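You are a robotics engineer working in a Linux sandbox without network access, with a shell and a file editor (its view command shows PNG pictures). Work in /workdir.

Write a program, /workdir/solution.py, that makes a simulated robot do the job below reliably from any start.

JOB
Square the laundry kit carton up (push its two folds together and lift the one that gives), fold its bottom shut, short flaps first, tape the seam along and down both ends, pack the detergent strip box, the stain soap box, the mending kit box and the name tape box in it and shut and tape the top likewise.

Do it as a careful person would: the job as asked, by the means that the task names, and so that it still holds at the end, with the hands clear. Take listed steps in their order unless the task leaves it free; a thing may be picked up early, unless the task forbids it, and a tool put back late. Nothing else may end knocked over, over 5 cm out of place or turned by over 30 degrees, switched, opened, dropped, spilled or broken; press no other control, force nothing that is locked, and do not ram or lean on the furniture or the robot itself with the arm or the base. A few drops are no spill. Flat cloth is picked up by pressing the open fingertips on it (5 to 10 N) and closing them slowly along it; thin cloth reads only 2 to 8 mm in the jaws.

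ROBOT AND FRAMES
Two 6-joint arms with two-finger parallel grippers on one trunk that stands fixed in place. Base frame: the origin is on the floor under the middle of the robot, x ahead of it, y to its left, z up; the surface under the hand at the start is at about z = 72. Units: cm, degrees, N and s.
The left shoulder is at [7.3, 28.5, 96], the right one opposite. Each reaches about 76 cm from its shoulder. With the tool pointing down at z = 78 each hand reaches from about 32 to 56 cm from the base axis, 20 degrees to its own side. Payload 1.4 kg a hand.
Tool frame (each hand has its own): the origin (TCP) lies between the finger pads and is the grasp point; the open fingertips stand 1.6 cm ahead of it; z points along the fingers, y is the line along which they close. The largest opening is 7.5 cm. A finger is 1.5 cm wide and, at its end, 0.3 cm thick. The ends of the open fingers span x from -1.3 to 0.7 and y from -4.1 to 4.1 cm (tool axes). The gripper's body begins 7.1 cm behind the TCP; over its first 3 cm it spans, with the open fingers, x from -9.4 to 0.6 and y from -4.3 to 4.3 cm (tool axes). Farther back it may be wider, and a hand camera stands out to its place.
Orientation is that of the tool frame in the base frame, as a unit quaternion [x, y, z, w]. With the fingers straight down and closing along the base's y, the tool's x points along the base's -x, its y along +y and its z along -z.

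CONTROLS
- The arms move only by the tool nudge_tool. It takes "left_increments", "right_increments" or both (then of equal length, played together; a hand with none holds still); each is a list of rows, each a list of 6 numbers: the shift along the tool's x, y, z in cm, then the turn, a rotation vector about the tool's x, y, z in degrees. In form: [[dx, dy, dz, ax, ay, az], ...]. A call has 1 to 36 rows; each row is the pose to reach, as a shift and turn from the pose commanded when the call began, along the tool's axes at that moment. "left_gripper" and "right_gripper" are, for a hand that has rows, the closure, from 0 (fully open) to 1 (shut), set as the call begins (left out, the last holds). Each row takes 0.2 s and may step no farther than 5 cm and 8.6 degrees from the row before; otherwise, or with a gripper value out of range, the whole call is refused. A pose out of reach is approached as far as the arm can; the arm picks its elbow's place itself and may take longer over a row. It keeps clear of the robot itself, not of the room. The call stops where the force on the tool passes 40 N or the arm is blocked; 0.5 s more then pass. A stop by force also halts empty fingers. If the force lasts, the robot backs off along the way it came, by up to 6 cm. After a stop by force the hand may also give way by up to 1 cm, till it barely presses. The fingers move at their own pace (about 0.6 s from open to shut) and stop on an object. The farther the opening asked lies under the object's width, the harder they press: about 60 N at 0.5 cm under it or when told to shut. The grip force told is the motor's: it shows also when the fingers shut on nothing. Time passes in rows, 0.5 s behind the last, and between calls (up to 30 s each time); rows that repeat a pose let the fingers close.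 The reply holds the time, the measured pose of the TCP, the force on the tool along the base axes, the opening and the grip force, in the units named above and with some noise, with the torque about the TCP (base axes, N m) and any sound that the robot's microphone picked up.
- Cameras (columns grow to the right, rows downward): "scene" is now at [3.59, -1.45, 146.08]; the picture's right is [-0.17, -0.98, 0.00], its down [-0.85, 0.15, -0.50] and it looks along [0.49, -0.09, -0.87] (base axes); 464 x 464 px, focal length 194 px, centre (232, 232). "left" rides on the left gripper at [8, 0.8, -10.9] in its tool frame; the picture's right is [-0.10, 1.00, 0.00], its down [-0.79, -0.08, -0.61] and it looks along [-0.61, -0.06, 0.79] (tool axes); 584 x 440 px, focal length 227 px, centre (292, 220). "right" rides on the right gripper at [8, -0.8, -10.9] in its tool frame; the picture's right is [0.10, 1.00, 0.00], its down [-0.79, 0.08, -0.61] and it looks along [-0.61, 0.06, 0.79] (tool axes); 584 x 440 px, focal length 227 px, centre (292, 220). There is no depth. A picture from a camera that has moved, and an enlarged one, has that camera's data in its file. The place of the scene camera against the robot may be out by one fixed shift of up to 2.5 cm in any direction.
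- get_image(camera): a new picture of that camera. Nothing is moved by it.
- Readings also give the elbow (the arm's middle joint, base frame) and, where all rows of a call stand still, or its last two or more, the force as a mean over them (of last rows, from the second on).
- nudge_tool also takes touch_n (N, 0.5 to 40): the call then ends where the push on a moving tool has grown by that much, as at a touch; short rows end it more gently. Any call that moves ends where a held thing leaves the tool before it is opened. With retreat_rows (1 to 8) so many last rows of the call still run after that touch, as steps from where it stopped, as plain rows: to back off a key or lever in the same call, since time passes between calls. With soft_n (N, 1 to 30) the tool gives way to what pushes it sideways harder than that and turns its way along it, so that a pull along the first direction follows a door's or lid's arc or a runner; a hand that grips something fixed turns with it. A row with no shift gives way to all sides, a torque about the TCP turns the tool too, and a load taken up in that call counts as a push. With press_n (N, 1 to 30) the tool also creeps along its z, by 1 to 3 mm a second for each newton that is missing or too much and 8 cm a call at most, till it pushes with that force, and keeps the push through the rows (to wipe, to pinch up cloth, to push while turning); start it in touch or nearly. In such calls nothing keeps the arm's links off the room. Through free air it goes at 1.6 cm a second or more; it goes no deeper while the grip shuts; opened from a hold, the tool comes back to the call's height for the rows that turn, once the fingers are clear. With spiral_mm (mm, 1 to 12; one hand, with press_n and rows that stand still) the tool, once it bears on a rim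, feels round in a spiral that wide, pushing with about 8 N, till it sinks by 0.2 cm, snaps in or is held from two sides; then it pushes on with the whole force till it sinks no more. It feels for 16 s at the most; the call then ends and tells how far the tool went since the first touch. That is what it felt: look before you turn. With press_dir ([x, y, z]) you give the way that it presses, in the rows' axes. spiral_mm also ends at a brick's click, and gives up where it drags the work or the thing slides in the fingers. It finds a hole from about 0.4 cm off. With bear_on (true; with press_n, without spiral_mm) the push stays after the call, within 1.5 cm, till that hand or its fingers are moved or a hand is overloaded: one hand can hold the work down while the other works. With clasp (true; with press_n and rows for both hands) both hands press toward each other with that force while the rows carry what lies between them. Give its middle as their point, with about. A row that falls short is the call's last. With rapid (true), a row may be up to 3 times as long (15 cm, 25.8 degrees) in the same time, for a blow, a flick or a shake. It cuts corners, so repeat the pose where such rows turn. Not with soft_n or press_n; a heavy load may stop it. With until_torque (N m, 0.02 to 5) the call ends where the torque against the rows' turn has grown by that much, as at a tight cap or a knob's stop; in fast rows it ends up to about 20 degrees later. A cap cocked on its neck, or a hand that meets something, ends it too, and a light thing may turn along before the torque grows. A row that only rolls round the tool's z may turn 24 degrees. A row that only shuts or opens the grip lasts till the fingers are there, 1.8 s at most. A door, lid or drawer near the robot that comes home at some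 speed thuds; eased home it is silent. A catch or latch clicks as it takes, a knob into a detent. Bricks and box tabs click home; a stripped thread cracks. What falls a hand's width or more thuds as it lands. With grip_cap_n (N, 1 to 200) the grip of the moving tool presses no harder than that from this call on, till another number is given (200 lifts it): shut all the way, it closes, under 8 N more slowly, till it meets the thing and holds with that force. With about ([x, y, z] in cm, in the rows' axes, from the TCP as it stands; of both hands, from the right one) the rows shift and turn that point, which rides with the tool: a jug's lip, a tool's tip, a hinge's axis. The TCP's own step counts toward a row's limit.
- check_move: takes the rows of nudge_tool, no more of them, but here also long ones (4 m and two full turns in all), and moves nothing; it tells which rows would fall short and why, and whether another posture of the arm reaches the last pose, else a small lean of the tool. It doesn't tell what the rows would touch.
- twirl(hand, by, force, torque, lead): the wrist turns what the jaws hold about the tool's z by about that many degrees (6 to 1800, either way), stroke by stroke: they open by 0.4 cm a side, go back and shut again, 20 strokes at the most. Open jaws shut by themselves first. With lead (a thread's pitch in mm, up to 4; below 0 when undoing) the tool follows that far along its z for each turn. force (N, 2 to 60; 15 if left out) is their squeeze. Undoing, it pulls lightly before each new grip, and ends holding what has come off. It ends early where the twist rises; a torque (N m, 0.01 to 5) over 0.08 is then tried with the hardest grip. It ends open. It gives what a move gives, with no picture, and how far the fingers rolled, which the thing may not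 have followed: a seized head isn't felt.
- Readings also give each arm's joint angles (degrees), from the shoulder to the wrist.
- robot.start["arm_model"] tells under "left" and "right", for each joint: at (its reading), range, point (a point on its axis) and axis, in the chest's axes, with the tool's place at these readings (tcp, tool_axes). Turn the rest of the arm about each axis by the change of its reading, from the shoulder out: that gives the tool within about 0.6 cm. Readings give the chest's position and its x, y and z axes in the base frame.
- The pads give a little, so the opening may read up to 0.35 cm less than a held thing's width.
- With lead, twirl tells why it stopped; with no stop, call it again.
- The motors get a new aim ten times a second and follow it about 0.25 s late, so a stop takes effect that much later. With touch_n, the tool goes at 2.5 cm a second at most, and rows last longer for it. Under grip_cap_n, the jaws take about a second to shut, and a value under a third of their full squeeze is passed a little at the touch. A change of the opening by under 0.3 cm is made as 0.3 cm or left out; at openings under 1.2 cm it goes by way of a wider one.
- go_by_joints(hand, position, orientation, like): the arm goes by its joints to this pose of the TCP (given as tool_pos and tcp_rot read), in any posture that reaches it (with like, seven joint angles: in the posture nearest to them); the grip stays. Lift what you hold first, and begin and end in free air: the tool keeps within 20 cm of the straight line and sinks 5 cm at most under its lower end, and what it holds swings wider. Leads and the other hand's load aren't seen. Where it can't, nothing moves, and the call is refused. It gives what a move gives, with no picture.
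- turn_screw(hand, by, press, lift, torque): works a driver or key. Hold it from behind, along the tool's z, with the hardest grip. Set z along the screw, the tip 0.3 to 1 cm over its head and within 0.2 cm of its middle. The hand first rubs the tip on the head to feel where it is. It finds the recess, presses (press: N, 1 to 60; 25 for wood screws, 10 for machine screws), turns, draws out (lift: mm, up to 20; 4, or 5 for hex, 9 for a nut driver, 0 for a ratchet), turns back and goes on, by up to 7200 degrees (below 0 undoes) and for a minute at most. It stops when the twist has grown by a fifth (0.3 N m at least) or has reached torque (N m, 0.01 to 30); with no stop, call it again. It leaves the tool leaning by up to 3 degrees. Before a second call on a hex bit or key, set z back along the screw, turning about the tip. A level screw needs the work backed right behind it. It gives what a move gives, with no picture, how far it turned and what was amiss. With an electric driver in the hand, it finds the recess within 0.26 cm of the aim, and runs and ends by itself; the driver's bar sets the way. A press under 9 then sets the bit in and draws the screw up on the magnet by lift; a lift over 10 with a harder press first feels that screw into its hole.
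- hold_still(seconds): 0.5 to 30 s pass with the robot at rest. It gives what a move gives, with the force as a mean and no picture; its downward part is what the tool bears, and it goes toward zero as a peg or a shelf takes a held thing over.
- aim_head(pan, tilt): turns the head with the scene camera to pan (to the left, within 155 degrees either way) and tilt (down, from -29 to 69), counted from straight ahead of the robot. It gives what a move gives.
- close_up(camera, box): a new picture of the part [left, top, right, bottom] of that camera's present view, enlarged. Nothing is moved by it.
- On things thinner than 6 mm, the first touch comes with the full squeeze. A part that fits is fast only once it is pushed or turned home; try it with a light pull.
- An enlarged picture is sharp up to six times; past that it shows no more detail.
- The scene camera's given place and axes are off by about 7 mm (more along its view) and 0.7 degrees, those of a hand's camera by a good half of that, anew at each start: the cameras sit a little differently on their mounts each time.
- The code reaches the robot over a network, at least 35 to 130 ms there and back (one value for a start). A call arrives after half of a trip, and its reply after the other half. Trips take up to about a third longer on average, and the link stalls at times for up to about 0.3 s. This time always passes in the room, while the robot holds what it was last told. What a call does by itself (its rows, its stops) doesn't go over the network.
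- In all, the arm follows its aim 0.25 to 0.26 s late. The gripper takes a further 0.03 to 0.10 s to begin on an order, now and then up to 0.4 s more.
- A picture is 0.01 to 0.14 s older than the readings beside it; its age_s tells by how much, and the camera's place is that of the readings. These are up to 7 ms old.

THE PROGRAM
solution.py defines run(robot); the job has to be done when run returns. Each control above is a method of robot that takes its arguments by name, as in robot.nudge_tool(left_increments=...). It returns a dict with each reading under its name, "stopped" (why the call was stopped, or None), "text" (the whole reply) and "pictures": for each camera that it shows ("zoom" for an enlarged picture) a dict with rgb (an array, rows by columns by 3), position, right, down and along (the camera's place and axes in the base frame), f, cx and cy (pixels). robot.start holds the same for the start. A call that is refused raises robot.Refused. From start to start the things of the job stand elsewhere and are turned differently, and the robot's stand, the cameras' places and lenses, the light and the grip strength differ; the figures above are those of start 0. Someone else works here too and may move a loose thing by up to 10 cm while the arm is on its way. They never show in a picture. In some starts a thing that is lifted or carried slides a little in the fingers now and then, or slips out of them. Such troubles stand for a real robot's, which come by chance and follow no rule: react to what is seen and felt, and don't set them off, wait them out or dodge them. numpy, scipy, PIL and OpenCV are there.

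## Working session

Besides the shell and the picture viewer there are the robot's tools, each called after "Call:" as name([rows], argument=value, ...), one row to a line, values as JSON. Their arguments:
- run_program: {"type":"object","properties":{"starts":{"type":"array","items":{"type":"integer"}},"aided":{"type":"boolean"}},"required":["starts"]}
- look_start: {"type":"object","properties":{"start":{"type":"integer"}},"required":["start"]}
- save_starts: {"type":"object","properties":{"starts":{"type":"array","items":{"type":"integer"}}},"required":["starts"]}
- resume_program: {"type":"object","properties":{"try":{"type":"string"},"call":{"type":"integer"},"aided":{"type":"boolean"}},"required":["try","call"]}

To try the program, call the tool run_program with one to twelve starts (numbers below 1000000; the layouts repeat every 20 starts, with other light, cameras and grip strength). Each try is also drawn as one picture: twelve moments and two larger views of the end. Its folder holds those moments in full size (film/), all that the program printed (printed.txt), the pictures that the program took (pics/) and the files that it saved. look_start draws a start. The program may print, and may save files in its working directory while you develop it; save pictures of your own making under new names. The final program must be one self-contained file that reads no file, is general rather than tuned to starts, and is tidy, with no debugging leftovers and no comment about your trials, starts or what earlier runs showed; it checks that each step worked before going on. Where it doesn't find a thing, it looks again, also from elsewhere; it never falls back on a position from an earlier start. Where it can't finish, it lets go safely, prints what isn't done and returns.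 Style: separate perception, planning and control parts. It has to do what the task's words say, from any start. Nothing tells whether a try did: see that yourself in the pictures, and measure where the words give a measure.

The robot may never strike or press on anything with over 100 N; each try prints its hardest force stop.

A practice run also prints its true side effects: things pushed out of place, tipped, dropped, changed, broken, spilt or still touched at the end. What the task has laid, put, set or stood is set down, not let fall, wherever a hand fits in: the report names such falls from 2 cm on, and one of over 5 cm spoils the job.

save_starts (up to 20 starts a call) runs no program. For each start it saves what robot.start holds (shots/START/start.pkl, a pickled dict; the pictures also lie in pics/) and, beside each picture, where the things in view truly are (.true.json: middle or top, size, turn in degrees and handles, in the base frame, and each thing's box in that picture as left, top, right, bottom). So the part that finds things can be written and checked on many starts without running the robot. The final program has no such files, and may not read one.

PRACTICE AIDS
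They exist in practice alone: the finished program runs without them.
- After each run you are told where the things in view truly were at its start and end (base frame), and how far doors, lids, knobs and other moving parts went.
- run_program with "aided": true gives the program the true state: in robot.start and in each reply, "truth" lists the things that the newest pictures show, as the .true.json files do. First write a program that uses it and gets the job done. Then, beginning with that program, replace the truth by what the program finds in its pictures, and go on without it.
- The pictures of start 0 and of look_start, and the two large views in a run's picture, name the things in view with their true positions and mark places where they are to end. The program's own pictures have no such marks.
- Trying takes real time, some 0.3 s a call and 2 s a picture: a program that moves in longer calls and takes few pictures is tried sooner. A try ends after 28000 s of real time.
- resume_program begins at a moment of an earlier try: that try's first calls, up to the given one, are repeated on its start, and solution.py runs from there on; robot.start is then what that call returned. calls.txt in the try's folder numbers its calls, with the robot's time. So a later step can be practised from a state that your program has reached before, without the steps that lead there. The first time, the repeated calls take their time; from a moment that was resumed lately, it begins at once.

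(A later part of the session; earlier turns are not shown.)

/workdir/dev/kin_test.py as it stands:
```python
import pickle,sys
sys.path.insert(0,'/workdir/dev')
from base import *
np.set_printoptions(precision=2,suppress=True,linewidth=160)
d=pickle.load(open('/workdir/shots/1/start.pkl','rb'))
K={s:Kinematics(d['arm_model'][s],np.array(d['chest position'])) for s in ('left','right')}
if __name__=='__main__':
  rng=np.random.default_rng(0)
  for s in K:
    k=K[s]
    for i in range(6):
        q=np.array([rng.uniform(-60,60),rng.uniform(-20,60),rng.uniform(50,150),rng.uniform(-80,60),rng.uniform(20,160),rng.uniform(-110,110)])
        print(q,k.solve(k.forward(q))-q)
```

```bash
cd /workdir; ls; ls dev runs; cat mk.sh; cat dev/base.py
```

```text
dev
mk.sh
mont.py
pics
runs
shots
solution.py
start0
v
dev:
base.py
ctl.py
e1.py
e10.py
e11.py
e12.py
e13.py
e14.py
e15.py
e16.py
e17.py
e2.py
e3.py
e4.py
e5.py
e6.py
e7.py
e8.py
e9.py
fl.py
kin_test.py
off.py
plan.py
s_flip.py
s_p2.py
s_pinch.py
s_stiff.py
sq.py
tools.py
x.py

runs:
002_start1
003_start4
004_start4
005_start4
006_start2
007_start6
008_start8
009_start12
010_start12
011_start12
012_start12
013_start12
014_start19
015_start14
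016_start14
017_start14
018_start14
019_start14
020_start14
021_start14
022_start14
023_start14
024_start14
025_start14
026_start18
027_start18
028_start18
029_start18
030_start18
031_start18
032_start18
033_start18
034_start18
035_start18
036_start18
037_start17
037_start19
038_start18
039_start18
040_start18
041_start18
042_start18
043_start18
#!/bin/bash
# usage: mk.sh file...   (files in dev/, concatenated after base+ctl)
cd /workdir; f=""; for a in "$@"; do f="$f dev/$a.py"; done; cat dev/base.py dev/ctl.py $f > solution.py; python3 -c "import ast;ast.parse(open('solution.py').read())"
import math
import re
import numpy as np
import cv2
from scipy.spatial.transform import Rotation, Slerp

X, Y, Z = np.eye(3)


def unit(v):
    v = np.asarray(v, float)
    return v / np.linalg.norm(v)


def rot(axis, degrees):
    """Rotation matrix about an axis."""
    return cv2.Rodrigues(unit(axis) * np.radians(degrees))[0]


def rotvec(R):
    """Rotation vector of a matrix, in degrees."""
    return Rotation.from_matrix(R).as_rotvec(degrees=True)


def pose(R=None, p=(0, 0, 0)):
    T = np.eye(4)
    if R is not None:
        T[:3, :3] = R
    T[:3, 3] = p
    return T


def inv(T):
    return pose(T[:3, :3].T, -T[:3, :3].T @ T[:3, 3])


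def apply(T, points):
    return np.asarray(points, float) @ T[:3, :3].T + T[:3, 3]


def shifted(T, v):
    return pose(T[:3, :3], T[:3, 3] + np.asarray(v, float))


def turned(T, axis, degrees, about):
    R = rot(axis, degrees)
    about = np.asarray(about, float)
    return pose(R, about - R @ about) @ T


def axes_zx(z, x):
    """Tool axes with the fingers along z and the camera side as near to x as can be."""
    z = unit(z)
    x = unit(np.asarray(x, float) - z * np.dot(x, z))
    return np.column_stack([x, np.cross(z, x), z])


def between(A, B, s):
    w = rotvec(A[:3, :3].T @ B[:3, :3])
    return pose(A[:3, :3] @ cv2.Rodrigues(np.radians(w * s))[0], A[:3, 3] * (1 - s) + B[:3, 3] * s)


def gap(A, B):
    """Distance (cm) and angle (degrees) between two poses."""
    return np.linalg.norm(A[:3, 3] - B[:3, 3]), np.linalg.norm(rotvec(A[:3, :3].T @ B[:3, :3]))


class Kinematics:
    """One arm's geometry in the base frame: yaw, three pitches, wrist yaw and roll."""
    USED = [0, 1, 3, 4, 5, 6]
    STRAIGHT = np.array([0.0, 0.0, 90.0, 0.0, 90.0, 0.0])
    STIFFNESS = np.array([3.5, 4.5, 4.5, 0.28, 0.27, 0.13])  # N m per degree

    def __init__(self, model, chest):
        self.at = np.array(model['at'])[self.USED]
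        self.range = np.array(model['range'])[self.USED]
        self.points = np.array(model['point'])[self.USED] + chest
        self.axes = np.array([unit(model['axis'][i]) for i in self.USED])
        u, _, vt = np.linalg.svd(np.array(model['tool_axes']).T)
        self.home = pose(u @ vt, np.array(model['tcp']) + chest)
        tool, p, a = self.chain(self.STRAIGHT)
        self.base, self.shoulder = p[0], p[1] - p[0] * [1, 1, 0]
        self.upper = np.linalg.norm(p[2] - p[1])
        self.fore = np.linalg.norm(p[3] - p[2])
        self.fore_rise = np.arctan2(p[3, 2] - p[2, 2], p[3, 0] - p[2, 0])
        self.wrist = p[4, 0] - p[3, 0]
        self.wrist_in_tool = apply(inv(tool), [p[4, 0], p[3, 1], p[3, 2]])
        self.signs = np.sign([a[0, 2], a[4, 2], a[5, 0]])

    def chain(self, q):
        R, t = np.eye(3), np.zeros(3)
        points, axes = np.empty((6, 3)), np.empty((6, 3))
        for i in range(6):
            points[i], axes[i] = R @ self.points[i] + t, R @ self.axes[i]
            step = cv2.Rodrigues(axes[i] * np.radians(q[i] - self.at[i]))[0]
            R, t = step @ R, step @ (t - points[i]) + points[i]
        return pose(R, t) @ self.home, points, axes

    def forward(self, q):
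        return self.chain(q)[0]

    def solve(self, T):
        """Joint angles (elbow up, limits ignored) for a pose; None when it is out of reach."""
        w = T[:3, :3] @ self.wrist_in_tool + T[:3, 3]
        dx, dy = w[0] - self.base[0], w[1] - self.base[1]
        yaw, radius = math.atan2(dy, dx), math.hypot(dx, dy)
        c, s = math.cos(yaw), math.sin(yaw)
        (xa, _, za), (xb, _, zb), (xc, _, zc) = np.array([[c, s, 0], [-s, c, 0], [0, 0, 1]]) @ T[:3, :3]
        pitch = math.atan2(-zc, za)
        side = math.asin(max(-1.0, min(1.0, zb)))
        cp, sp = math.cos(pitch), math.sin(pitch)
        ahead, up = xa * cp - xc * sp, xa * sp + xc * cp
        roll = math.atan2(xb * math.cos(side) - ahead * math.sin(side), -up)
        r = radius - self.wrist * cp - self.shoulder[0]
        h = w[2] + self.wrist * sp - self.shoulder[2]
        d = math.hypot(r, h)
        if not abs(self.upper - self.fore) < d < self.upper + self.fore:
            return None
        lift = math.atan2(h, r) + math.acos((self.upper ** 2 + d * d - self.fore ** 2) / (2 * self.upper * d))
        if lift < -math.pi / 2:
            lift += 2 * math.pi
        fore = math.atan2(h - self.upper * math.sin(lift), r - self.upper * math.cos(lift))
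        shoulder = math.pi / 2 - lift
        elbow = self.fore_rise - fore - shoulder
        bend = (pitch - shoulder - elbow + math.pi) % (2 * math.pi) - math.pi
        a, b, c = self.signs
        return self.STRAIGHT + np.degrees([a * yaw, shoulder, elbow, bend, b * side, c * roll])

    def straining(self, T, force, point):
        """The pose to command so that the soft arm stands at T and pushes with a force at a point of the tool."""
        q = self.solve(T)
        if q is None:
            return T
        tool, points, axes = self.chain(q)
        torques = np.cross(axes, apply(T, point) - points) @ np.asarray(force, float) / 100
        return self.forward(q + torques / self.STIFFNESS) @ inv(tool) @ T

    def margin(self, T):
        """Degrees left to the nearest joint limit at a pose."""
        q = self.solve(T)
        if q is None:
            return -180.0
        return float(np.minimum(q - self.range[:, 0], self.range[:, 1] - q).min())
```

```bash
cd /workdir; cat dev/ctl.py; cat dev/plan.py
```

```text
class Camera:
    """A picture with its pinhole model."""

    def __init__(self, picture):
        self.rgb = np.ascontiguousarray(picture['rgb'], dtype=np.uint8)
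        u, _, vt = np.linalg.svd(np.column_stack([picture['right'], picture['down'], picture['along']]))
        self.T = pose(u @ vt, picture['position'])
        self.f, self.centre = picture['f'], np.array([picture['cx'], picture['cy']]) - 0.5

    def project(self, points):
        p = apply(inv(self.T), points)
        return p[..., :2] / np.maximum(p[..., 2:], 1e-3) * self.f + self.centre

    def rays(self, pixels):
        d = (np.asarray(pixels, float) - self.centre) / self.f
        return np.concatenate([d, np.ones(d.shape[:-1] + (1,))], -1) @ self.T[:3, :3].T

    def on_level(self, pixels, z):
        d = self.rays(pixels)
        return self.T[:3, 3] + d * ((z - self.T[2, 3]) / d[..., 2:])


class Arm:
    def __init__(self, side, start):
        self.side = side
        self.kin = Kinematics(start['arm_model'][side], np.array(start['chest position']))
        self.read(start)
        self.aim = self.pose.copy()

    def read(self, reply):
        s = self.side
        self.pose = pose(Rotation.from_quat(reply[s + '_tcp_rot']).as_matrix(), reply[s + '_tool_pos'])
        self.force = np.array(reply[s + '_wrist_force'], float)
        self.torque = np.array(reply[s + '_torque'], float)
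        self.width = reply[s + '_width']
        self.q = np.array(reply[s + '_joint angles'])[Kinematics.USED]


class Rig:
    """The robot, commanded by absolute poses."""
    VERBOSE = True

    def __init__(self, robot):
        self.robot = robot
        self.left, self.right = Arm('left', robot.start), Arm('right', robot.start)
        self.arms = {'left': self.left, 'right': self.right}
        self.reply = robot.start
        self.n = 0
        self.mem = {}
        self.saved = {}

    def resume(self, run, n):
        import pickle
        self.saved = pickle.load(open(f'/workdir/runs/{run}/state.pkl', 'rb'))
        self.n = n
        self.left.aim, self.right.aim, self.mem = pickle.loads(self.saved[n])

    def mark(self, tag=''):
        import pickle
        self.saved[self.n] = pickle.dumps((self.left.aim, self.right.aim, self.mem))
        pickle.dump(self.saved, open('state.pkl', 'wb'))
        print('== MARK', tag, self.n)

    def call(self, name, **kw):
        self.n += 1
        return getattr(self.robot, name)(**kw)

    def take(self, reply):
        self.reply = reply
        for arm in self.arms.values():
            arm.read(reply)

    def picture(self, camera, box=None):
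        if box is None:
            r = self.call('get_image', camera=camera)
            c = Camera(r['pictures'][camera])
        else:
            r = self.call('close_up', camera=camera, box=[int(v) for v in box])
            c = Camera(r['pictures']['zoom'])
        c.truth = r.get('truth')
        c.n = self.n
        return c

    def move(self, left=None, right=None, speed=15.0, spin=35.0, grip=None, hold=0, **options):
        """Run the hands through their waypoints together; returns why it stopped early, or None."""
        paths = {}
        for side, way in (('left', left), ('right', right)):
            if way is not None:
                paths[side] = [self.arms[side].aim] + (list(way) if isinstance(way, list) else [way])
        legs = max(len(p) for p in paths.values())
        rows = {side: [] for side in paths}
        for side, p in paths.items():
            p += [p[-1]] * (legs - len(p))
        for i in range(1, legs):
            gaps = [gap(p[i - 1], p[i]) for p in paths.values()]
            n = max(1, math.ceil(max(max(d / min(0.2 * speed, 4.8), a / min(0.2 * spin, 8.3)) for d, a in gaps) - 1e-6))
            for side, p in paths.items():
                rows[side] += [between(p[i - 1], p[i], (k + 1) / n) for k in range(n)]
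        for side in rows:
            rows[side] += [rows[side][-1]] * hold
        for side in rows:
            worst = min(rows[side], key=self.arms[side].kin.margin)
            if self.arms[side].kin.margin(worst) < 2:
                print('!! limit', side, self.arms[side].kin.solve(worst))
        total = len(next(iter(rows.values())))
        size = math.ceil(total / math.ceil(total / 36))
        for first in range(0, total, size):
            kw = dict(options)
            for side in rows:
                back = inv(self.arms[side].aim)
                steps = [back @ T for T in rows[side][first:first + size]]
                kw[side + '_increments'] = [[round(float(v), 3) for v in (*S[:3, 3], *rotvec(S[:3, :3]))] for S in steps]
                if grip and side in grip:
                    kw[side + '_gripper'] = float(grip[side])
            reply = self.call('nudge_tool', **kw)
            self.take(reply)
            short = [k for k in reply if 'out of reach' in k]
            for side in rows:
                arm = self.arms[side]
                chunk = rows[side][first:first + size]
                if any(side in k for k in short):
                    arm.aim = arm.pose.copy()
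                elif reply['stopped']:
                    arm.aim = self.stop_aim(arm, [arm.aim] + chunk, reply['stopped'])
                else:
                    arm.aim = chunk[-1]
            if not options.get('press_n'):
                import pickle
                with open('log.pkl', 'ab') as f:
                    for side in rows:
                        a = self.arms[side]
                        pickle.dump((side, a.aim, a.pose, a.q, a.force, a.torque, hold, bool(reply['stopped'])), f)
            if self.VERBOSE or short or (reply['stopped'] and 'touch_n' not in options):
                self.log(rows, reply)
            if reply['stopped'] or short:
                return reply['stopped'] or reply[short[0]]
        return None

    @staticmethod
    def stop_aim(arm, rows, why):
        """Where the command lies after a stop: on the rows, as far along as the tool got."""
        if "on the row's line" not in why:
            return arm.pose.copy()
        last = min(int(re.search(r'row (\d+)', why).group(1)), len(rows) - 1)
        near = [between(rows[i], rows[i + 1], s) for i in range(max(0, last - 4), last) for s in np.linspace(0, 1, 21)]
        return min(near, key=lambda T: np.hypot(*np.multiply(gap(T, arm.pose), (1, 0.1))))

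    def log(self, sides, reply):
        s = f"#{self.n} t={reply['t']}"
        for side in sides:
            a = self.arms[side]
            s += f" {side[0].upper()} p={a.pose[:3, 3].round(1).tolist()} e={(a.pose[:3, 3] - a.aim[:3, 3]).round(2).tolist()} r={rotvec(a.pose[:3, :3] @ a.aim[:3, :3].T).round(1).tolist()} F={a.force.tolist()} w={a.width}"
        known = ('stopped', 'text', 't', 'truth', 'pictures', 'chest position', 'chest axes', 'head pan, tilt')
        for k, v in reply.items():
            if k not in known and not k.startswith(('left_', 'right_', 'stopped')) and 'joints allow' not in k:
                s += f' | {k}: {v}'
        if reply['stopped']:
            s += ' | STOP ' + str(reply['stopped']).replace("the force on the tool changed by as much as was asked; the commanded pose now lies on the row's line, as far along as the tool got", 'touch')
        print(s)

    def travel(self, left=None, right=None, **options):
        """Go to poses along straight lines in joint space."""
        goals = {s: T for s, T in (('left', left), ('right', right)) if T is not None}
        ends = {s: (self.arms[s].kin.solve(self.arms[s].aim), self.arms[s].kin.solve(T)) for s, T in goals.items()}
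        n = max(2, int(max(np.abs(b - a).max() for a, b in ends.values()) / 6) + 1)
        ways = {s: [self.arms[s].kin.forward(a + (b - a) * k / n) for k in range(1, n)] + [goals[s]] for s, (a, b) in ends.items()}
        options.setdefault('speed', 24)
        options.setdefault('spin', 42)
        return self.move(**ways, **options)

    def shot(self, name, camera='scene', at=None, size=25):
        """Debug picture."""
        if at is None:
            c = self.picture(camera)
        else:
            if not hasattr(self, 'scene0'):
                self.scene0 = self.picture('scene')
            c0 = self.scene0
            u = c0.project(at)
            h = c0.f * size / 2 / np.linalg.norm(np.array(at) - c0.T[:3, 3])
            u = np.clip(u, h, 464 - h) if h < 232 else np.array([232, 232])
            h = min(h, 232)
            c = self.picture('scene', [u[0] - h, u[1] - h, u[0] + h, u[1] + h])
        import pickle
        from PIL import Image
        Image.fromarray(c.rgb).save(name + '.png')
        pickle.dump(dict(T=c.T, f=c.f, centre=c.centre, truth=c.truth, left=self.left.pose, right=self.right.pose, n=self.n), open(name + '.pkl', 'wb'))
        return c


def tool_down(yaw=0.0, lean=0.0):
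    """Tool axes pointing down, turned by yaw, the fingers leant forward by lean."""
    return rot(Z, yaw) @ rot(Y, 180 - lean)


TIP = np.array([-0.3, 0, 1.6])


def tip_at(R, p, tip=TIP):
    return pose(R, np.asarray(p, float) - R @ tip)


def things(g):
    return {t['name'].replace('laundry kit carton', 'c'): t for t in g.reply.get('truth', [])}


def state(g, tag=''):
    T = things(g)
    s = '>> ' + tag
    for n, t in sorted(T.items()):
        if n == 'c':
            s += f" C{t['centre']} yaw{t['yaw']} tilt{t['tilt']}"
        elif 'now' in t:
            w = n.split()
            if n == 'c left wall' or (w[-1] == 'flap' and abs(t['now']) > 0.5):
                s += f" {w[1][0].upper()}{w[2][0]}={t['now']:.0f}"
    print(s)


BOARD_Z = 72.9
HAND = np.array([[-1.8, 2.2, -8.8, 2.3], [-1.8, -2.2, -8.8, 2.3], [-7.0, 2.2, -8.8, 2.3], [-7.0, -2.2, -8.8, 2.3],
                 [-4.4, 0, -12.5, 3.2], [-4.4, 0, -17.0, 3.6], [1.5, 0, -12.5, 1.2], [5.0, 0, -12.5, 1.2],
                 [9.0, 0, -12.3, 2.1]])
FINGER = np.array([[-0.3, 0.2, 1.1, 0.5], [-0.5, 0.5, -1.2, 1.0], [-2.6, 0.7, -2.8, 1.0], [-0.6, 0.9, -4.2, 1.3],
                   [-5.0, 1.0, -5.0, 1.3], [-8.8, 1.1, -6.8, 1.6], [-0.6, 1.2, -6.8, 1.4]])


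def hand_balls(opening):
    finger = FINGER + [0, opening / 2, 0, 0]
    return np.vstack([np.stack([finger, finger * [1, -1, 1, 1]], 1).reshape(-1, 4), HAND])


def placed(T, balls):
    return np.column_stack([apply(T, balls[:, :3]), balls[:, 3]])


def arm_balls(kin, q):
    """Balls round the wrist, the forearm and the upper arm's outer half."""
    yaw = math.radians(q[0] - kin.STRAIGHT[0]) * kin.signs[0]
    a = math.radians(q[1])
    b = a + math.radians(q[2] - 90)
    c = b + math.radians(q[3])
    ahead = lambda t: np.array([math.cos(t), -math.sin(t)])
    up = lambda t: np.array([math.sin(t), math.cos(t)])
    shoulder = kin.shoulder[[0, 2]]
    elbow = shoulder + kin.upper * up(a)
    root = elbow + kin.fore * math.sin(kin.fore_rise) * up(b)
    wrist = root + kin.fore * math.cos(kin.fore_rise) * ahead(b)
    flat = np.array([wrist + kin.wrist * ahead(c) + 5.5 * up(c), wrist + 2 * ahead(c) + 2 * up(c), wrist] +
                    [wrist + (root - wrist) * s for s in (0.25, 0.5, 0.75, 1.0)] + [elbow, (elbow + shoulder) / 2])
    return np.column_stack([kin.base[0] + flat[:, 0] * math.cos(yaw), kin.base[1] + flat[:, 0] * math.sin(yaw), flat[:, 1],
                            [3.6, 3.8, 4.0, 3.6, 3.6, 3.8, 4.5, 5.0, 4.0]])


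class Block:
    """An obstacle: a box with a pose and half sizes."""

    def __init__(self, T, half):
        self.T, self.back, self.half = T, inv(T), np.asarray(half, float)

    def distance(self, balls):
        d = np.abs(apply(self.back, balls[:, :3])) - self.half
        return float((np.linalg.norm(np.maximum(d, 0), axis=1) + np.minimum(d.max(1), 0) - balls[:, 3]).min())


PLATFORM = Block(pose(p=[3.25, 0, 86.9]), [11.75, 41.5, 2.4])
MAST = Block(pose(p=[0, 0, 120]), [4, 4, 31])


def apart(a, b):
    return float((np.linalg.norm(a[:, None, :3] - b[None, :, :3], axis=2) - a[:, None, 3] - b[None, :, 3]).min())


def body(kin, T, opening=0.0, load=None):
    """An arm's balls at a tool pose and its ease there: 1 for every 5 degrees to the nearest joint limit."""
    q = kin.solve(T)
    if q is None:
        return None, -30.0
    ease = min(np.minimum(q - kin.range[:, 0], kin.range[:, 1] - q).min(), (q[2] - 20) / 1.5) / 5
    parts = [placed(T, hand_balls(opening)), arm_balls(kin, q)] + ([] if load is None else [placed(T, load)])
    return np.vstack(parts), ease


def room_left(kin, T, opening=0.0, blocks=(), load=None):
    """The least of the joints' ease and the distances (cm) to the robot's body, the board and other obstacles."""
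    balls, ease = body(kin, T, opening, load)
    if balls is None:
        return ease
    bulk = balls[4:2 * len(FINGER) + len(HAND) + 9]
    return min(ease, PLATFORM.distance(balls) - 1, (bulk[:, 2] - bulk[:, 3]).min() - BOARD_Z, *(b.distance(balls) for b in blocks), 99)
```

```bash
cd /workdir; cat dev/x.py; cat dev/sq.py; cat dev/fl.py; cat dev/off.py
```

```text
HOLD = pose(tool_down(0, 25), [-9, -2.45, 2.3])
ROLLER = np.array([11, -6.0, 2.9])


def gun_at(p, d, theta, hold=HOLD):
    """Tool pose with the roller's middle at p, pulled along d, tilted by theta."""
    d = unit(d)
    c, s = math.cos(math.radians(theta)), math.sin(math.radians(theta))
    u, v = -d * c - Z * s, -d * s + Z * c
    R = np.column_stack([u, v, np.cross(u, v)])
    return pose(R, np.asarray(p, float) - R @ ROLLER) @ hold


CAM = {s: pose(np.column_stack([unit([-0.1 * k, 1, 0]), np.cross(unit([-.61, -.06 * k, .79]), unit([-0.1 * k, 1, 0])), unit([-.61, -.06 * k, .79])]), [8, .8 * k, -10.9]) for s, k in (('left', 1), ('right', -1))}


def look_pose(arm, eye, target, off=20):
    """Tool pose that puts the camera at eye with target `off` degrees above the picture's middle."""
    best = None
    a = unit(np.array(target, float) - eye)
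    for r in range(0, 360, 10):
        x = rot(a, r) @ unit(np.cross(a, Z))
        C = np.column_stack([x, np.cross(a, x), a]) @ rot(X, -off)
        T = pose(C, eye) @ inv(CAM[arm.side])
        u, _, vt = np.linalg.svd(T[:3, :3]); T[:3, :3] = u @ vt
        m = min(arm.kin.margin(T), 30) + 0.5 * min(T[2, 3] - 80, 10)
        if best is None or m > best[0]:
            best = m, T
    return best[1]


def true_carton(g):
    T = things(g)
    loc = {'front': [0, 0, -7.67], 'back': [0, 0, 7.67], 'left': [0, 11.15, 0], 'right': [0, -11.15, 0]}
    a, b = [], []
    for n, t in T.items():
        w = n.split()
        if n == 'c':
            a.append(loc['front']); b.append(t['centre'])
        elif w[0] == 'c' and w[-1] == 'wall':
            a.append(loc[w[1]]); b.append(t['centre'])
        elif w[0] == 'c' and w[-1] == 'flap':
            h = (5.05 if w[1] in ('front', 'back') else 4.65) * (1 if w[2] == 'top' else -1)
            a.append(np.add(loc[w[1]], [h, 0, 0])); b.append(t['pivot'])
    a, b = np.array(a, float), np.array(b, float)
    R = Rotation.align_vectors(b - b.mean(0), a - a.mean(0))[0].as_matrix()
    return pose(R, b.mean(0) - R @ a.mean(0))


def show(g, tag=''):
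    C = true_carton(g)
    s = f'>> {tag} C{C[:3, 3].round(1)} ex{C[:3, 0].round(2)} ey{C[:3, 1].round(2)}'
    for n, t in sorted(things(g).items()):
        w = n.split()
        if 'now' in t and (n in ('c left wall', 'c right wall') or (w[-1] == 'flap' and abs(t['now']) > 1.5)):
            s += f" {w[1][0].upper()}{w[2][0]}={t['now']:.0f}"
    print(s, 'FL', g.left.force, 'FR', g.right.force)


def clasp(side, s, pitch, squeeze=0.0):
    inward = Y * (-1 if side == 'left' else 1)
    z = inward * np.sin(np.radians(s)) + rot(Y, pitch) @ X * np.cos(np.radians(s))
    R = axes_zx(z, inward)
    return pose(R, -inward * (11.3 - squeeze) + 1.8 * Z - R @ [0.7, 0, 1.6])


np.set_printoptions(precision=2, suppress=True)


def roof_pinch(t, al, roll, bend=0, depth=2.0):
    p = np.array([-12.75 + depth, -t, 7.67]); n = Z
    z = rot(n, al) @ X; y = n * roll
    return turned(pose(np.column_stack([np.cross(y, z), y, z]), p), Y, bend, p)


def yaw_of(C):
    return math.degrees(math.atan2(-C[0, 1], C[1, 1]))

def square(g):
    R=g.right; L=g.left
    c=things(g)['c']; B=pose(rot(Z,c['yaw']+90),[*c['centre'][:2],72.9])   # front wall centre
    D=tool_down(); ey=B[:3,1]
    FACE=np.array([-0.3,0.95,-0.6])
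    lp=lambda y,z,f=0,dn=0,lean=28: L.kin.straining(B@tip_at(rot(X,-lean)@tool_down(0,10),[0,y,z]),-f*ey-dn*Z,TIP)
    rp=lambda y,z,f=0,lean=5,fw=15: R.kin.straining(B@tip_at(rot(X,lean)@tool_down(0,fw),[0,y,z]),f*ey,TIP)
    fp=lambda a,r,lean=-25: B@tip_at(rot(X,lean)@tool_down(0,28),[0,-10.8-r*np.cos(np.radians(a)),r*np.sin(np.radians(a))],FACE)
    tip=lambda a: apply(inv(B)@a.pose,TIP).round(2)
    def st(t): pass
    g.travel(left=lp(12,4),right=rp(-27.5,4),grip={'left':1,'right':1})
    g.move(left=lp(12,-2),speed=2,touch_n=8); zl=tip(L)[2]
    g.move(right=rp(-27.5,-2),speed=2,touch_n=8); zr=tip(R)[2]
    g.move(left=lp(12,zl,0,2),right=rp(-27.5,zr+.2),speed=3,hold=1); st('down')
    g.move(left=lp(11.3,zl,3,3),right=rp(-26.3,zr+.3,3),speed=3,hold=1); st('touch')
    g.move(left=lp(11.3,zl,28,1),right=rp(-26.3,zr+.3,28),speed=4,hold=1); st('press')
    g.move(right=rp(-26.3,zr+2.7,28),speed=2,hold=1); st('lift')
    way=((18,14,15.2),(28,10,15),(40,7,14.6),(55,4,14.2),(70,2,14),(85,1,13.5),(97,1,13.2))
    g.move(left=[lp(11.3,zl,max(f,2),3) for a,f,_ in way],right=[rp(-11-r*np.cos(np.radians(a)),zr+.2+r*np.sin(np.radians(a)),f,5-a*.05,15+a*.1) for a,f,r in way],speed=5); st('90')
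    g.move(right=fp(102,14.6),speed=4,spin=20)
    g.move(left=[lp(13,4),lp(28,14)],speed=8)
    g.move(right=[fp(a,14.3) for a in (112,125,141)],speed=5,hold=1); g.call('hold_still',seconds=HOLD_S)
    g.move(right=[fp(a,14.5) for a in (125,110,95,85)]+[fp(70,17,-10)],speed=6); state(g,'back')
    g.move(right=shifted(R.aim,[0,-6,5]))
    g.mark('square')

def spin_tube(g, goal):
    """Yaw the lying tube by pushing on two corners of its roof."""
    R=g.right; L=g.left
    C=true_carton(g); c=C[:2,3]; y0=yaw_of(C)
    at=lambda a: pose(rot(Z,a),[*c,72.9])
    def lp(a,out=0,z=13.2): return tip_at(tool_down(-30+(a-y0)*.45,25),apply(at(a),[12.75+1.6+out,7,z]))
    def rp(a,out=0,z=13.2): return tip_at(tool_down(20+(a-y0)*.45,22),apply(at(a),[-12.75-1.4-out,-7,z]))
    g.travel(left=lp(y0,2,20),right=rp(y0,2,20),grip={'left':1,'right':1})
    g.move(left=[lp(y0,2),lp(y0)],right=[rp(y0,2),rp(y0)],speed=8); show(g,'touch')
    A=np.linspace(y0,goal,8)[1:]
    g.move(left=[lp(a) for a in A],right=[rp(a) for a in A],speed=8); show(g,'spun')
    g.move(left=[lp(goal,3),lp(goal,3,21)],right=[rp(goal,3),rp(goal,3,21)],speed=12)
    g.mark('spun')

def stand_up(g, W):
    R=g.right; L=g.left
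    C=true_carton(g); y0=yaw_of(C); C=pose(rot(Z,y0),[*C[:2,3],72.9+7.85])
    G=roof_pinch(3,-35,1,0,2.5); G0=roof_pinch(3,-35,1,20,2.5)
    g.travel(left=pose(tool_down(-10,20),[30,35,100]),right=shifted(C@G0,-5*C[:3,0]+3*Z),grip={'right':0})
    g.move(right=shifted(C@G0,1.8*Z),speed=8)
    g.move(right=R.aim,grip={'right':1},hold=3); show(g,f'pinched {R.width}')
    y1=yaw_of(W)
    way=[]
    for a in (20,35,50,65,78,90):
        s=(a-20)/70; h=12.75*math.sin(math.radians(a))+7.85*math.cos(math.radians(a))+(1.0 if a<90 else 1.5)
        way.append(pose(rot(Z,y0+(y1-y0)*s)@rot(Y,a),[*(C[:2,3]*(1-s)+W[:2,3]*s),72.9+h])@G)
    g.move(right=way[:3],speed=8,spin=25); show(g,'50')
    g.move(right=way[3:],speed=8,spin=25); show(g,'90')
    g.move(right=shifted(R.aim,-3*Z),speed=2,touch_n=4); show(g,'down')
    g.move(right=R.aim,grip={'right':0.3},hold=2)
    g.move(right=shifted(R.aim,6*Z)@pose(rot(Y,0))); show(g,'stood')
    g.mark('stood')

def standing(g):
    C=true_carton(g); a=C[:3,1]*np.sign(C[0,1])
    return pose(rot(Z,math.degrees(math.atan2(a[1],a[0]))),[*C[:2,3],72.9]), C[2,3]+5.05-72.9

def fold_short(g,S,H,hold=8):
    R=g.right; L=g.left
    def tip(k,phi,r,up=0):
        lean=np.interp(phi,[0,90,140],[42,27,24]); s,c=math.sin(math.radians(phi)),math.cos(math.radians(phi))
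        Rm=tool_down(-72 if k>0 else 72,lean)
        return S@tip_at(Rm,[k*(11.15-r*s+.7*c),0,H-.4+r*c+.5*s+up])
    g.travel(left=tip(1,-22,6,5),right=tip(-1,-22,6,5),grip={'left':1,'right':1})
    P=[(-22,6),(0,5.5),(20,5.5),(45,5.5),(70,5.5),(90,5.5)]
    g.move(left=[tip(1,*p) for p in P[:4]],right=[tip(-1,*p) for p in P[:4]],speed=5); show(g,'45')
    g.move(left=[tip(1,*p) for p in P[4:]],right=[tip(-1,*p) for p in P[4:]],speed=5); show(g,'90')
    P=[(110,5.5),(125,5.8),(140,6)]
    g.move(left=[tip(1,*p) for p in P],right=[tip(-1,*p) for p in P],speed=4); show(g,'140')
    g.take(g.call('hold_still',seconds=hold))
    P=[(115,5.8),(90,5.5),(80,5.5,5),(80,5.5,10)]
    g.move(left=[tip(1,*p) for p in P],right=[tip(-1,*p) for p in P],speed=8); show(g,'off')
    g.mark('short')

def fold_long(g,S,H,hold=8):
    R=g.right; L=g.left
    def tip(k,phi,r,up=0):
        s,c=math.sin(math.radians(phi)),math.cos(math.radians(phi))
        return S@tip_at(tool_down(-k*65,45),[0,k*(7.67-r*s+.8*c),H+r*c+.7*s+up])
    g.move(left=[tip(1,-25,6,7),tip(1,-25,6)],right=[tip(-1,-25,6,7),tip(-1,-25,6)])
    for P in ([(0,5.5),(20,5.5),(45,5.3)],[(70,5),(88,5)],[(100,5)],[(112,5)]):
        g.move(left=[tip(1,*p) for p in P],right=[tip(-1,*p) for p in P],speed=4,touch_n=25); show(g,str(P[-1]))
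        if R.force[2]>15: break
    g.take(g.call('hold_still',seconds=hold)); show(g,'held')
    P=[(80,5),(50,5.5),(30,6,3)]
    g.move(left=[tip(1,*p) for p in P],right=[tip(-1,*p) for p in P],speed=6); show(g,'off')
    g.mark('long')

def crease_short(g,S,H,hold=20):
    park={1:S@pose(tool_down(-50,35),[0,20,30]),-1:S@pose(tool_down(40,35),[-3,-20,30])}
    for k,side in ((-1,'right'),(1,'left')):
        def tip(phi,r,up=0):
            s,c=math.sin(math.radians(phi)),math.cos(math.radians(phi))
            return S@tip_at(tool_down(-12*k,24 if k>0 else 16),[k*(11.15-r*s+.7*c),0,H-.4+r*c+.5*s+up])
        if k<0: g.move(left=park[1],right=tip(70,5.5,5))
        else: g.move(left=tip(70,5.5,5))
        for P in ([(70,5.5),(90,5.5),(110,5.5)],[(125,5.8)],[(138,6)],[(150,6)]):
            stop=g.move(**{side:[tip(*p) for p in P]},speed=4,touch_n=12); show(g,str(P[-1]))
            if stop: break
        g.take(g.call('hold_still',seconds=hold))
        g.move(**{side:[tip(115,5.8),tip(90,5.5),tip(80,5.5,5),tip(80,5.5,9),park[k]]},speed=10); show(g,'off')
    g.mark('creased')
import sys,itertools,pickle; sys.path.insert(0,'/workdir/dev')
from kin_test import *
for f in ('ctl','plan','x'): exec(open(f'/workdir/dev/{f}.py').read())
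```

```bash
cd /workdir; ls runs/043_start18 runs/042_start18 runs/041_start18; cat dev/e17.py; cat runs/043_start18/printed.txt | cut -c1-260 | tail -40; cat runs/042_start18/printed.txt | cut -c1-260 | tail -30
```

```text
runs/041_start18:
calls.txt
film
film.png
log.pkl
printed.txt
solution.py
state.pkl

runs/042_start18:
calls.txt
film
film.png
log.pkl
printed.txt
solution.py
state.pkl

runs/043_start18:
calls.txt
film
film.png
log.pkl
printed.txt
solution.py
state.pkl
def run(robot):
    g=Rig(robot); R=g.right; L=g.left; g.VERBOSE=False
    g.resume('042_start18',35)
    S,H=standing(g)
    crease_short(g,S,H)
    S,_=standing(g)
    fold_long(g,S,H,20)
>> (110, 5.5) C[41.1  0.3 85.5] ex[-0. -0. -1.] ey[-0.98 -0.21  0.  ] Lb=103 Lw=88 Rb=78 Rw=88 FL [0.2 0.7 0.3] FR [-1.8 -0.7  3.1]
>> (125, 5.8) C[41.1  0.3 85.5] ex[-0. -0. -1.] ey[-0.98 -0.21  0.  ] Lb=116 Lw=88 Rb=78 Rw=88 FL [ 0.3 -0.7  0.3] FR [1.7 0.4 2.8]
>> (138, 6) C[40.9  0.2 85.7] ex[ 0.02  0.   -1.  ] ey[-0.98 -0.21 -0.02] Lb=127 Lw=88 Rb=78 Rw=88 FL [1.4 0.6 0.4] FR [1.5 0.  2.6]
>> (150, 6) C[38.5 -0.2 87.3] ex[ 0.18  0.04 -0.98] ey[-0.96 -0.21 -0.19] Lb=129 Lw=88 Rb=78 Rw=88 FL [ 0.3 -0.2  0.4] FR [2.1 1.9 1.5]
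>> off C[37.7 -1.  85.5] ex[ 0.  0. -1.] ey[-1.   -0.04 -0.  ] Bt=2 Lb=76 Lw=88 Rb=78 Rw=88 FL [1.3 0.3 0. ] FR [-1.4 -0.1 -0.9]
>> (110, 5.5) C[37.9 -1.  85.7] ex[-0.02  0.   -1.  ] ey[-1.   -0.04  0.02] Ft=2 Lb=76 Lw=88 Rb=118 Rw=88 FL [-0.3 -0.1  6.9] FR [-0.3 -1.1  0.4]
>> (125, 5.8) C[38.9 -1.1 86.4] ex[-0.09  0.   -1.  ] ey[-1.   -0.04  0.09] Ft=2 Lb=76 Lw=88 Rb=138 Rw=88 FL [-2.5  1.8  4.8] FR [-0.6 -0.2 -0.9]
>> (138, 6) C[39.6 -1.1 86.9] ex[-0.14 -0.   -0.99] ey[-0.99 -0.04  0.14] Ft=2 Lb=78 Lw=88 Rb=146 Rw=88 FL [-2.5  0.1  3.4] FR [-1.1 -0.8 -0.4]
>> (150, 6) C[39.9 -0.9 87.1] ex[-0.16 -0.   -0.99] ey[-0.99 -0.04  0.16] Ft=2 Lb=90 Rb=155 Rw=88 FL [-3.4  0.6  3.1] FR [-1.9 -0.4  0.4]
!! limit left None
>> off C[40.  -0.2 85.5] ex[ 0. -0. -1.] ey[-1.    0.09 -0.  ] Lb=76 Lw=87 Rb=102 Rw=87 FL [ 1.5 -0.6  1.3] FR [-0.5  0.3 -0.8]
== MARK creased 49
>> (45, 5.3) C[40.3 -0.1 85.5] ex[-0. -0. -1.] ey[-1.    0.07  0.  ] Bb=12 Fb=13 Lb=77 Lw=90 Rb=95 Rw=90 FL [ 1.5 10.8  3.3] FR [ -1.8 -11.3   5.3]
>> (88, 5) C[40.3  0.  85.5] ex[-0. -0. -1.] ey[-1.    0.07  0.  ] Bb=11 Bt=2 Fb=12 Lb=77 Lw=90 Rb=95 Rw=90 FL [-0.4  5.3  2.5] FR [ 0.  -4.1  3.3]
>> (100, 5) C[40.4  0.  85.6] ex[-0.01  0.   -1.  ] ey[-1.    0.07  0.01] Bb=11 Bt=2 Fb=12 Lb=77 Lw=90 Rb=95 Rw=90 FL [-2.3  4.5  3.3] FR [-2.4 -4.8  2.5]
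>> (112, 5) C[40.9 -0.  85.9] ex[-0.03  0.   -1.  ] ey[-1.    0.07  0.03] Bb=12 Bt=2 Fb=13 Lb=77 Lw=90 Rb=94 Rw=90 FL [-3.5  5.7  6.3] FR [-4.3 -7.   6.3]
>> held C[41.  -0.1 85.7] ex[-0.02  0.   -1.  ] ey[-1.    0.07  0.02] Bb=13 Bt=2 Fb=14 Lb=78 Lw=90 Rb=94 Rw=90 FL [-1.2  4.   4.1] FR [-1.3 -4.2  4.9]
>> off C[40.4 -0.3 85.5] ex[ 0.  0. -1.] ey[-1.    0.09 -0.  ] Lb=76 Lw=89 Rb=94 Rw=89 FL [ 0.   0.1 -1.1] FR [-0.5 -0.5 -0.2]
== MARK long 56
17.681124797537677
>> 45 C[41.1  0.2 85.5] ex[ 0.  0. -1.] ey[-0.98 -0.22 -0.  ] Lb=23 Lw=88 Rb=28 Rw=88 FL [2.9 2.2 1.6] FR [-5.3 -1.2  4.4]
>> 90 C[41.1  0.2 85.5] ex[ 0.  0. -1.] ey[-0.98 -0.22 -0.  ] Lb=84 Lw=88 Rb=73 Rw=88 FL [2.3 0.7 4.7] FR [-4.2 -1.8  4.2]
>> 140 C[41.1  0.2 85.5] ex[ 0.  0. -1.] ey[-0.98 -0.22 -0.  ] Lb=118 Lw=88 Rb=130 Rw=88 FL [-3.1  0.5 10.3] FR [ 0.8  0.9 16.8]
>> off C[41.1  0.3 85.5] ex[ 0.  0. -1.] ey[-0.98 -0.22 -0.  ] Lb=70 Lw=88 Rb=78 Rw=88 FL [-2.2  0.9 -1.5] FR [-1.4 -0.8 -1. ]
== MARK short 35
>> (45, 5.3) C[41.3  0.3 85.5] ex[-0. -0. -1.] ey[-0.97 -0.23  0.  ] Bb=7 Fb=9 Lb=70 Lw=90 Rb=78 Rw=90 FL [-2.  12.5  4.3] FR [  0.9 -12.5   4.9]
>> (88, 5) C[41.4  0.3 85.5] ex[-0. -0. -1.] ey[-0.97 -0.23  0.  ] Bb=8 Fb=8 Lb=70 Lw=90 Rb=78 Rw=90 FL [-2.3  3.9  1.5] FR [ 0.6 -4.3  1.9]
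>> (100, 5) C[41.6  0.1 85.5] ex[ 0.  0. -1.] ey[-0.97 -0.25 -0.  ] Bb=9 Fb=6 Lb=70 Lw=89 Rb=78 Rw=89 FL [-2.2  2.6  3.4] FR [ 1.  -3.7 -0.4]
>> (112, 5) C[42.  -0.2 85.5] ex[ 0.  0. -1.] ey[-0.96 -0.27 -0.  ] Bb=8 Fb=7 Lb=71 Lw=90 Rb=78 Rw=90 FL [-2.1  2.6  2.3] FR [-1.9 -2.8  1.9]
>> held C[42.  -0.2 85.5] ex[ 0.  0. -1.] ey[-0.96 -0.27 -0.  ] Bb=8 Fb=7 Lb=71 Lw=90 Rb=78 Rw=90 FL [-1.8  3.   1.9] FR [-0.2 -3.7  0.6]
>> off C[41.7  0.2 85.5] ex[ 0.  0. -1.] ey[-0.96 -0.29 -0.  ] Lb=70 Lw=89 Rb=78 Rw=89 FL [ 1.3  0.4 -0.5] FR [-0.5  0.  -1.2]
== MARK long 42
>> later C[41.7  0.2 85.5] ex[ 0.  0. -1.] ey[-0.96 -0.29 -0.  ] Lb=70 Lw=89 Rb=78 Rw=89 FL [ 1.1 -0.6 -0.2] FR [ 0.5 -0.1 -0.2]
```

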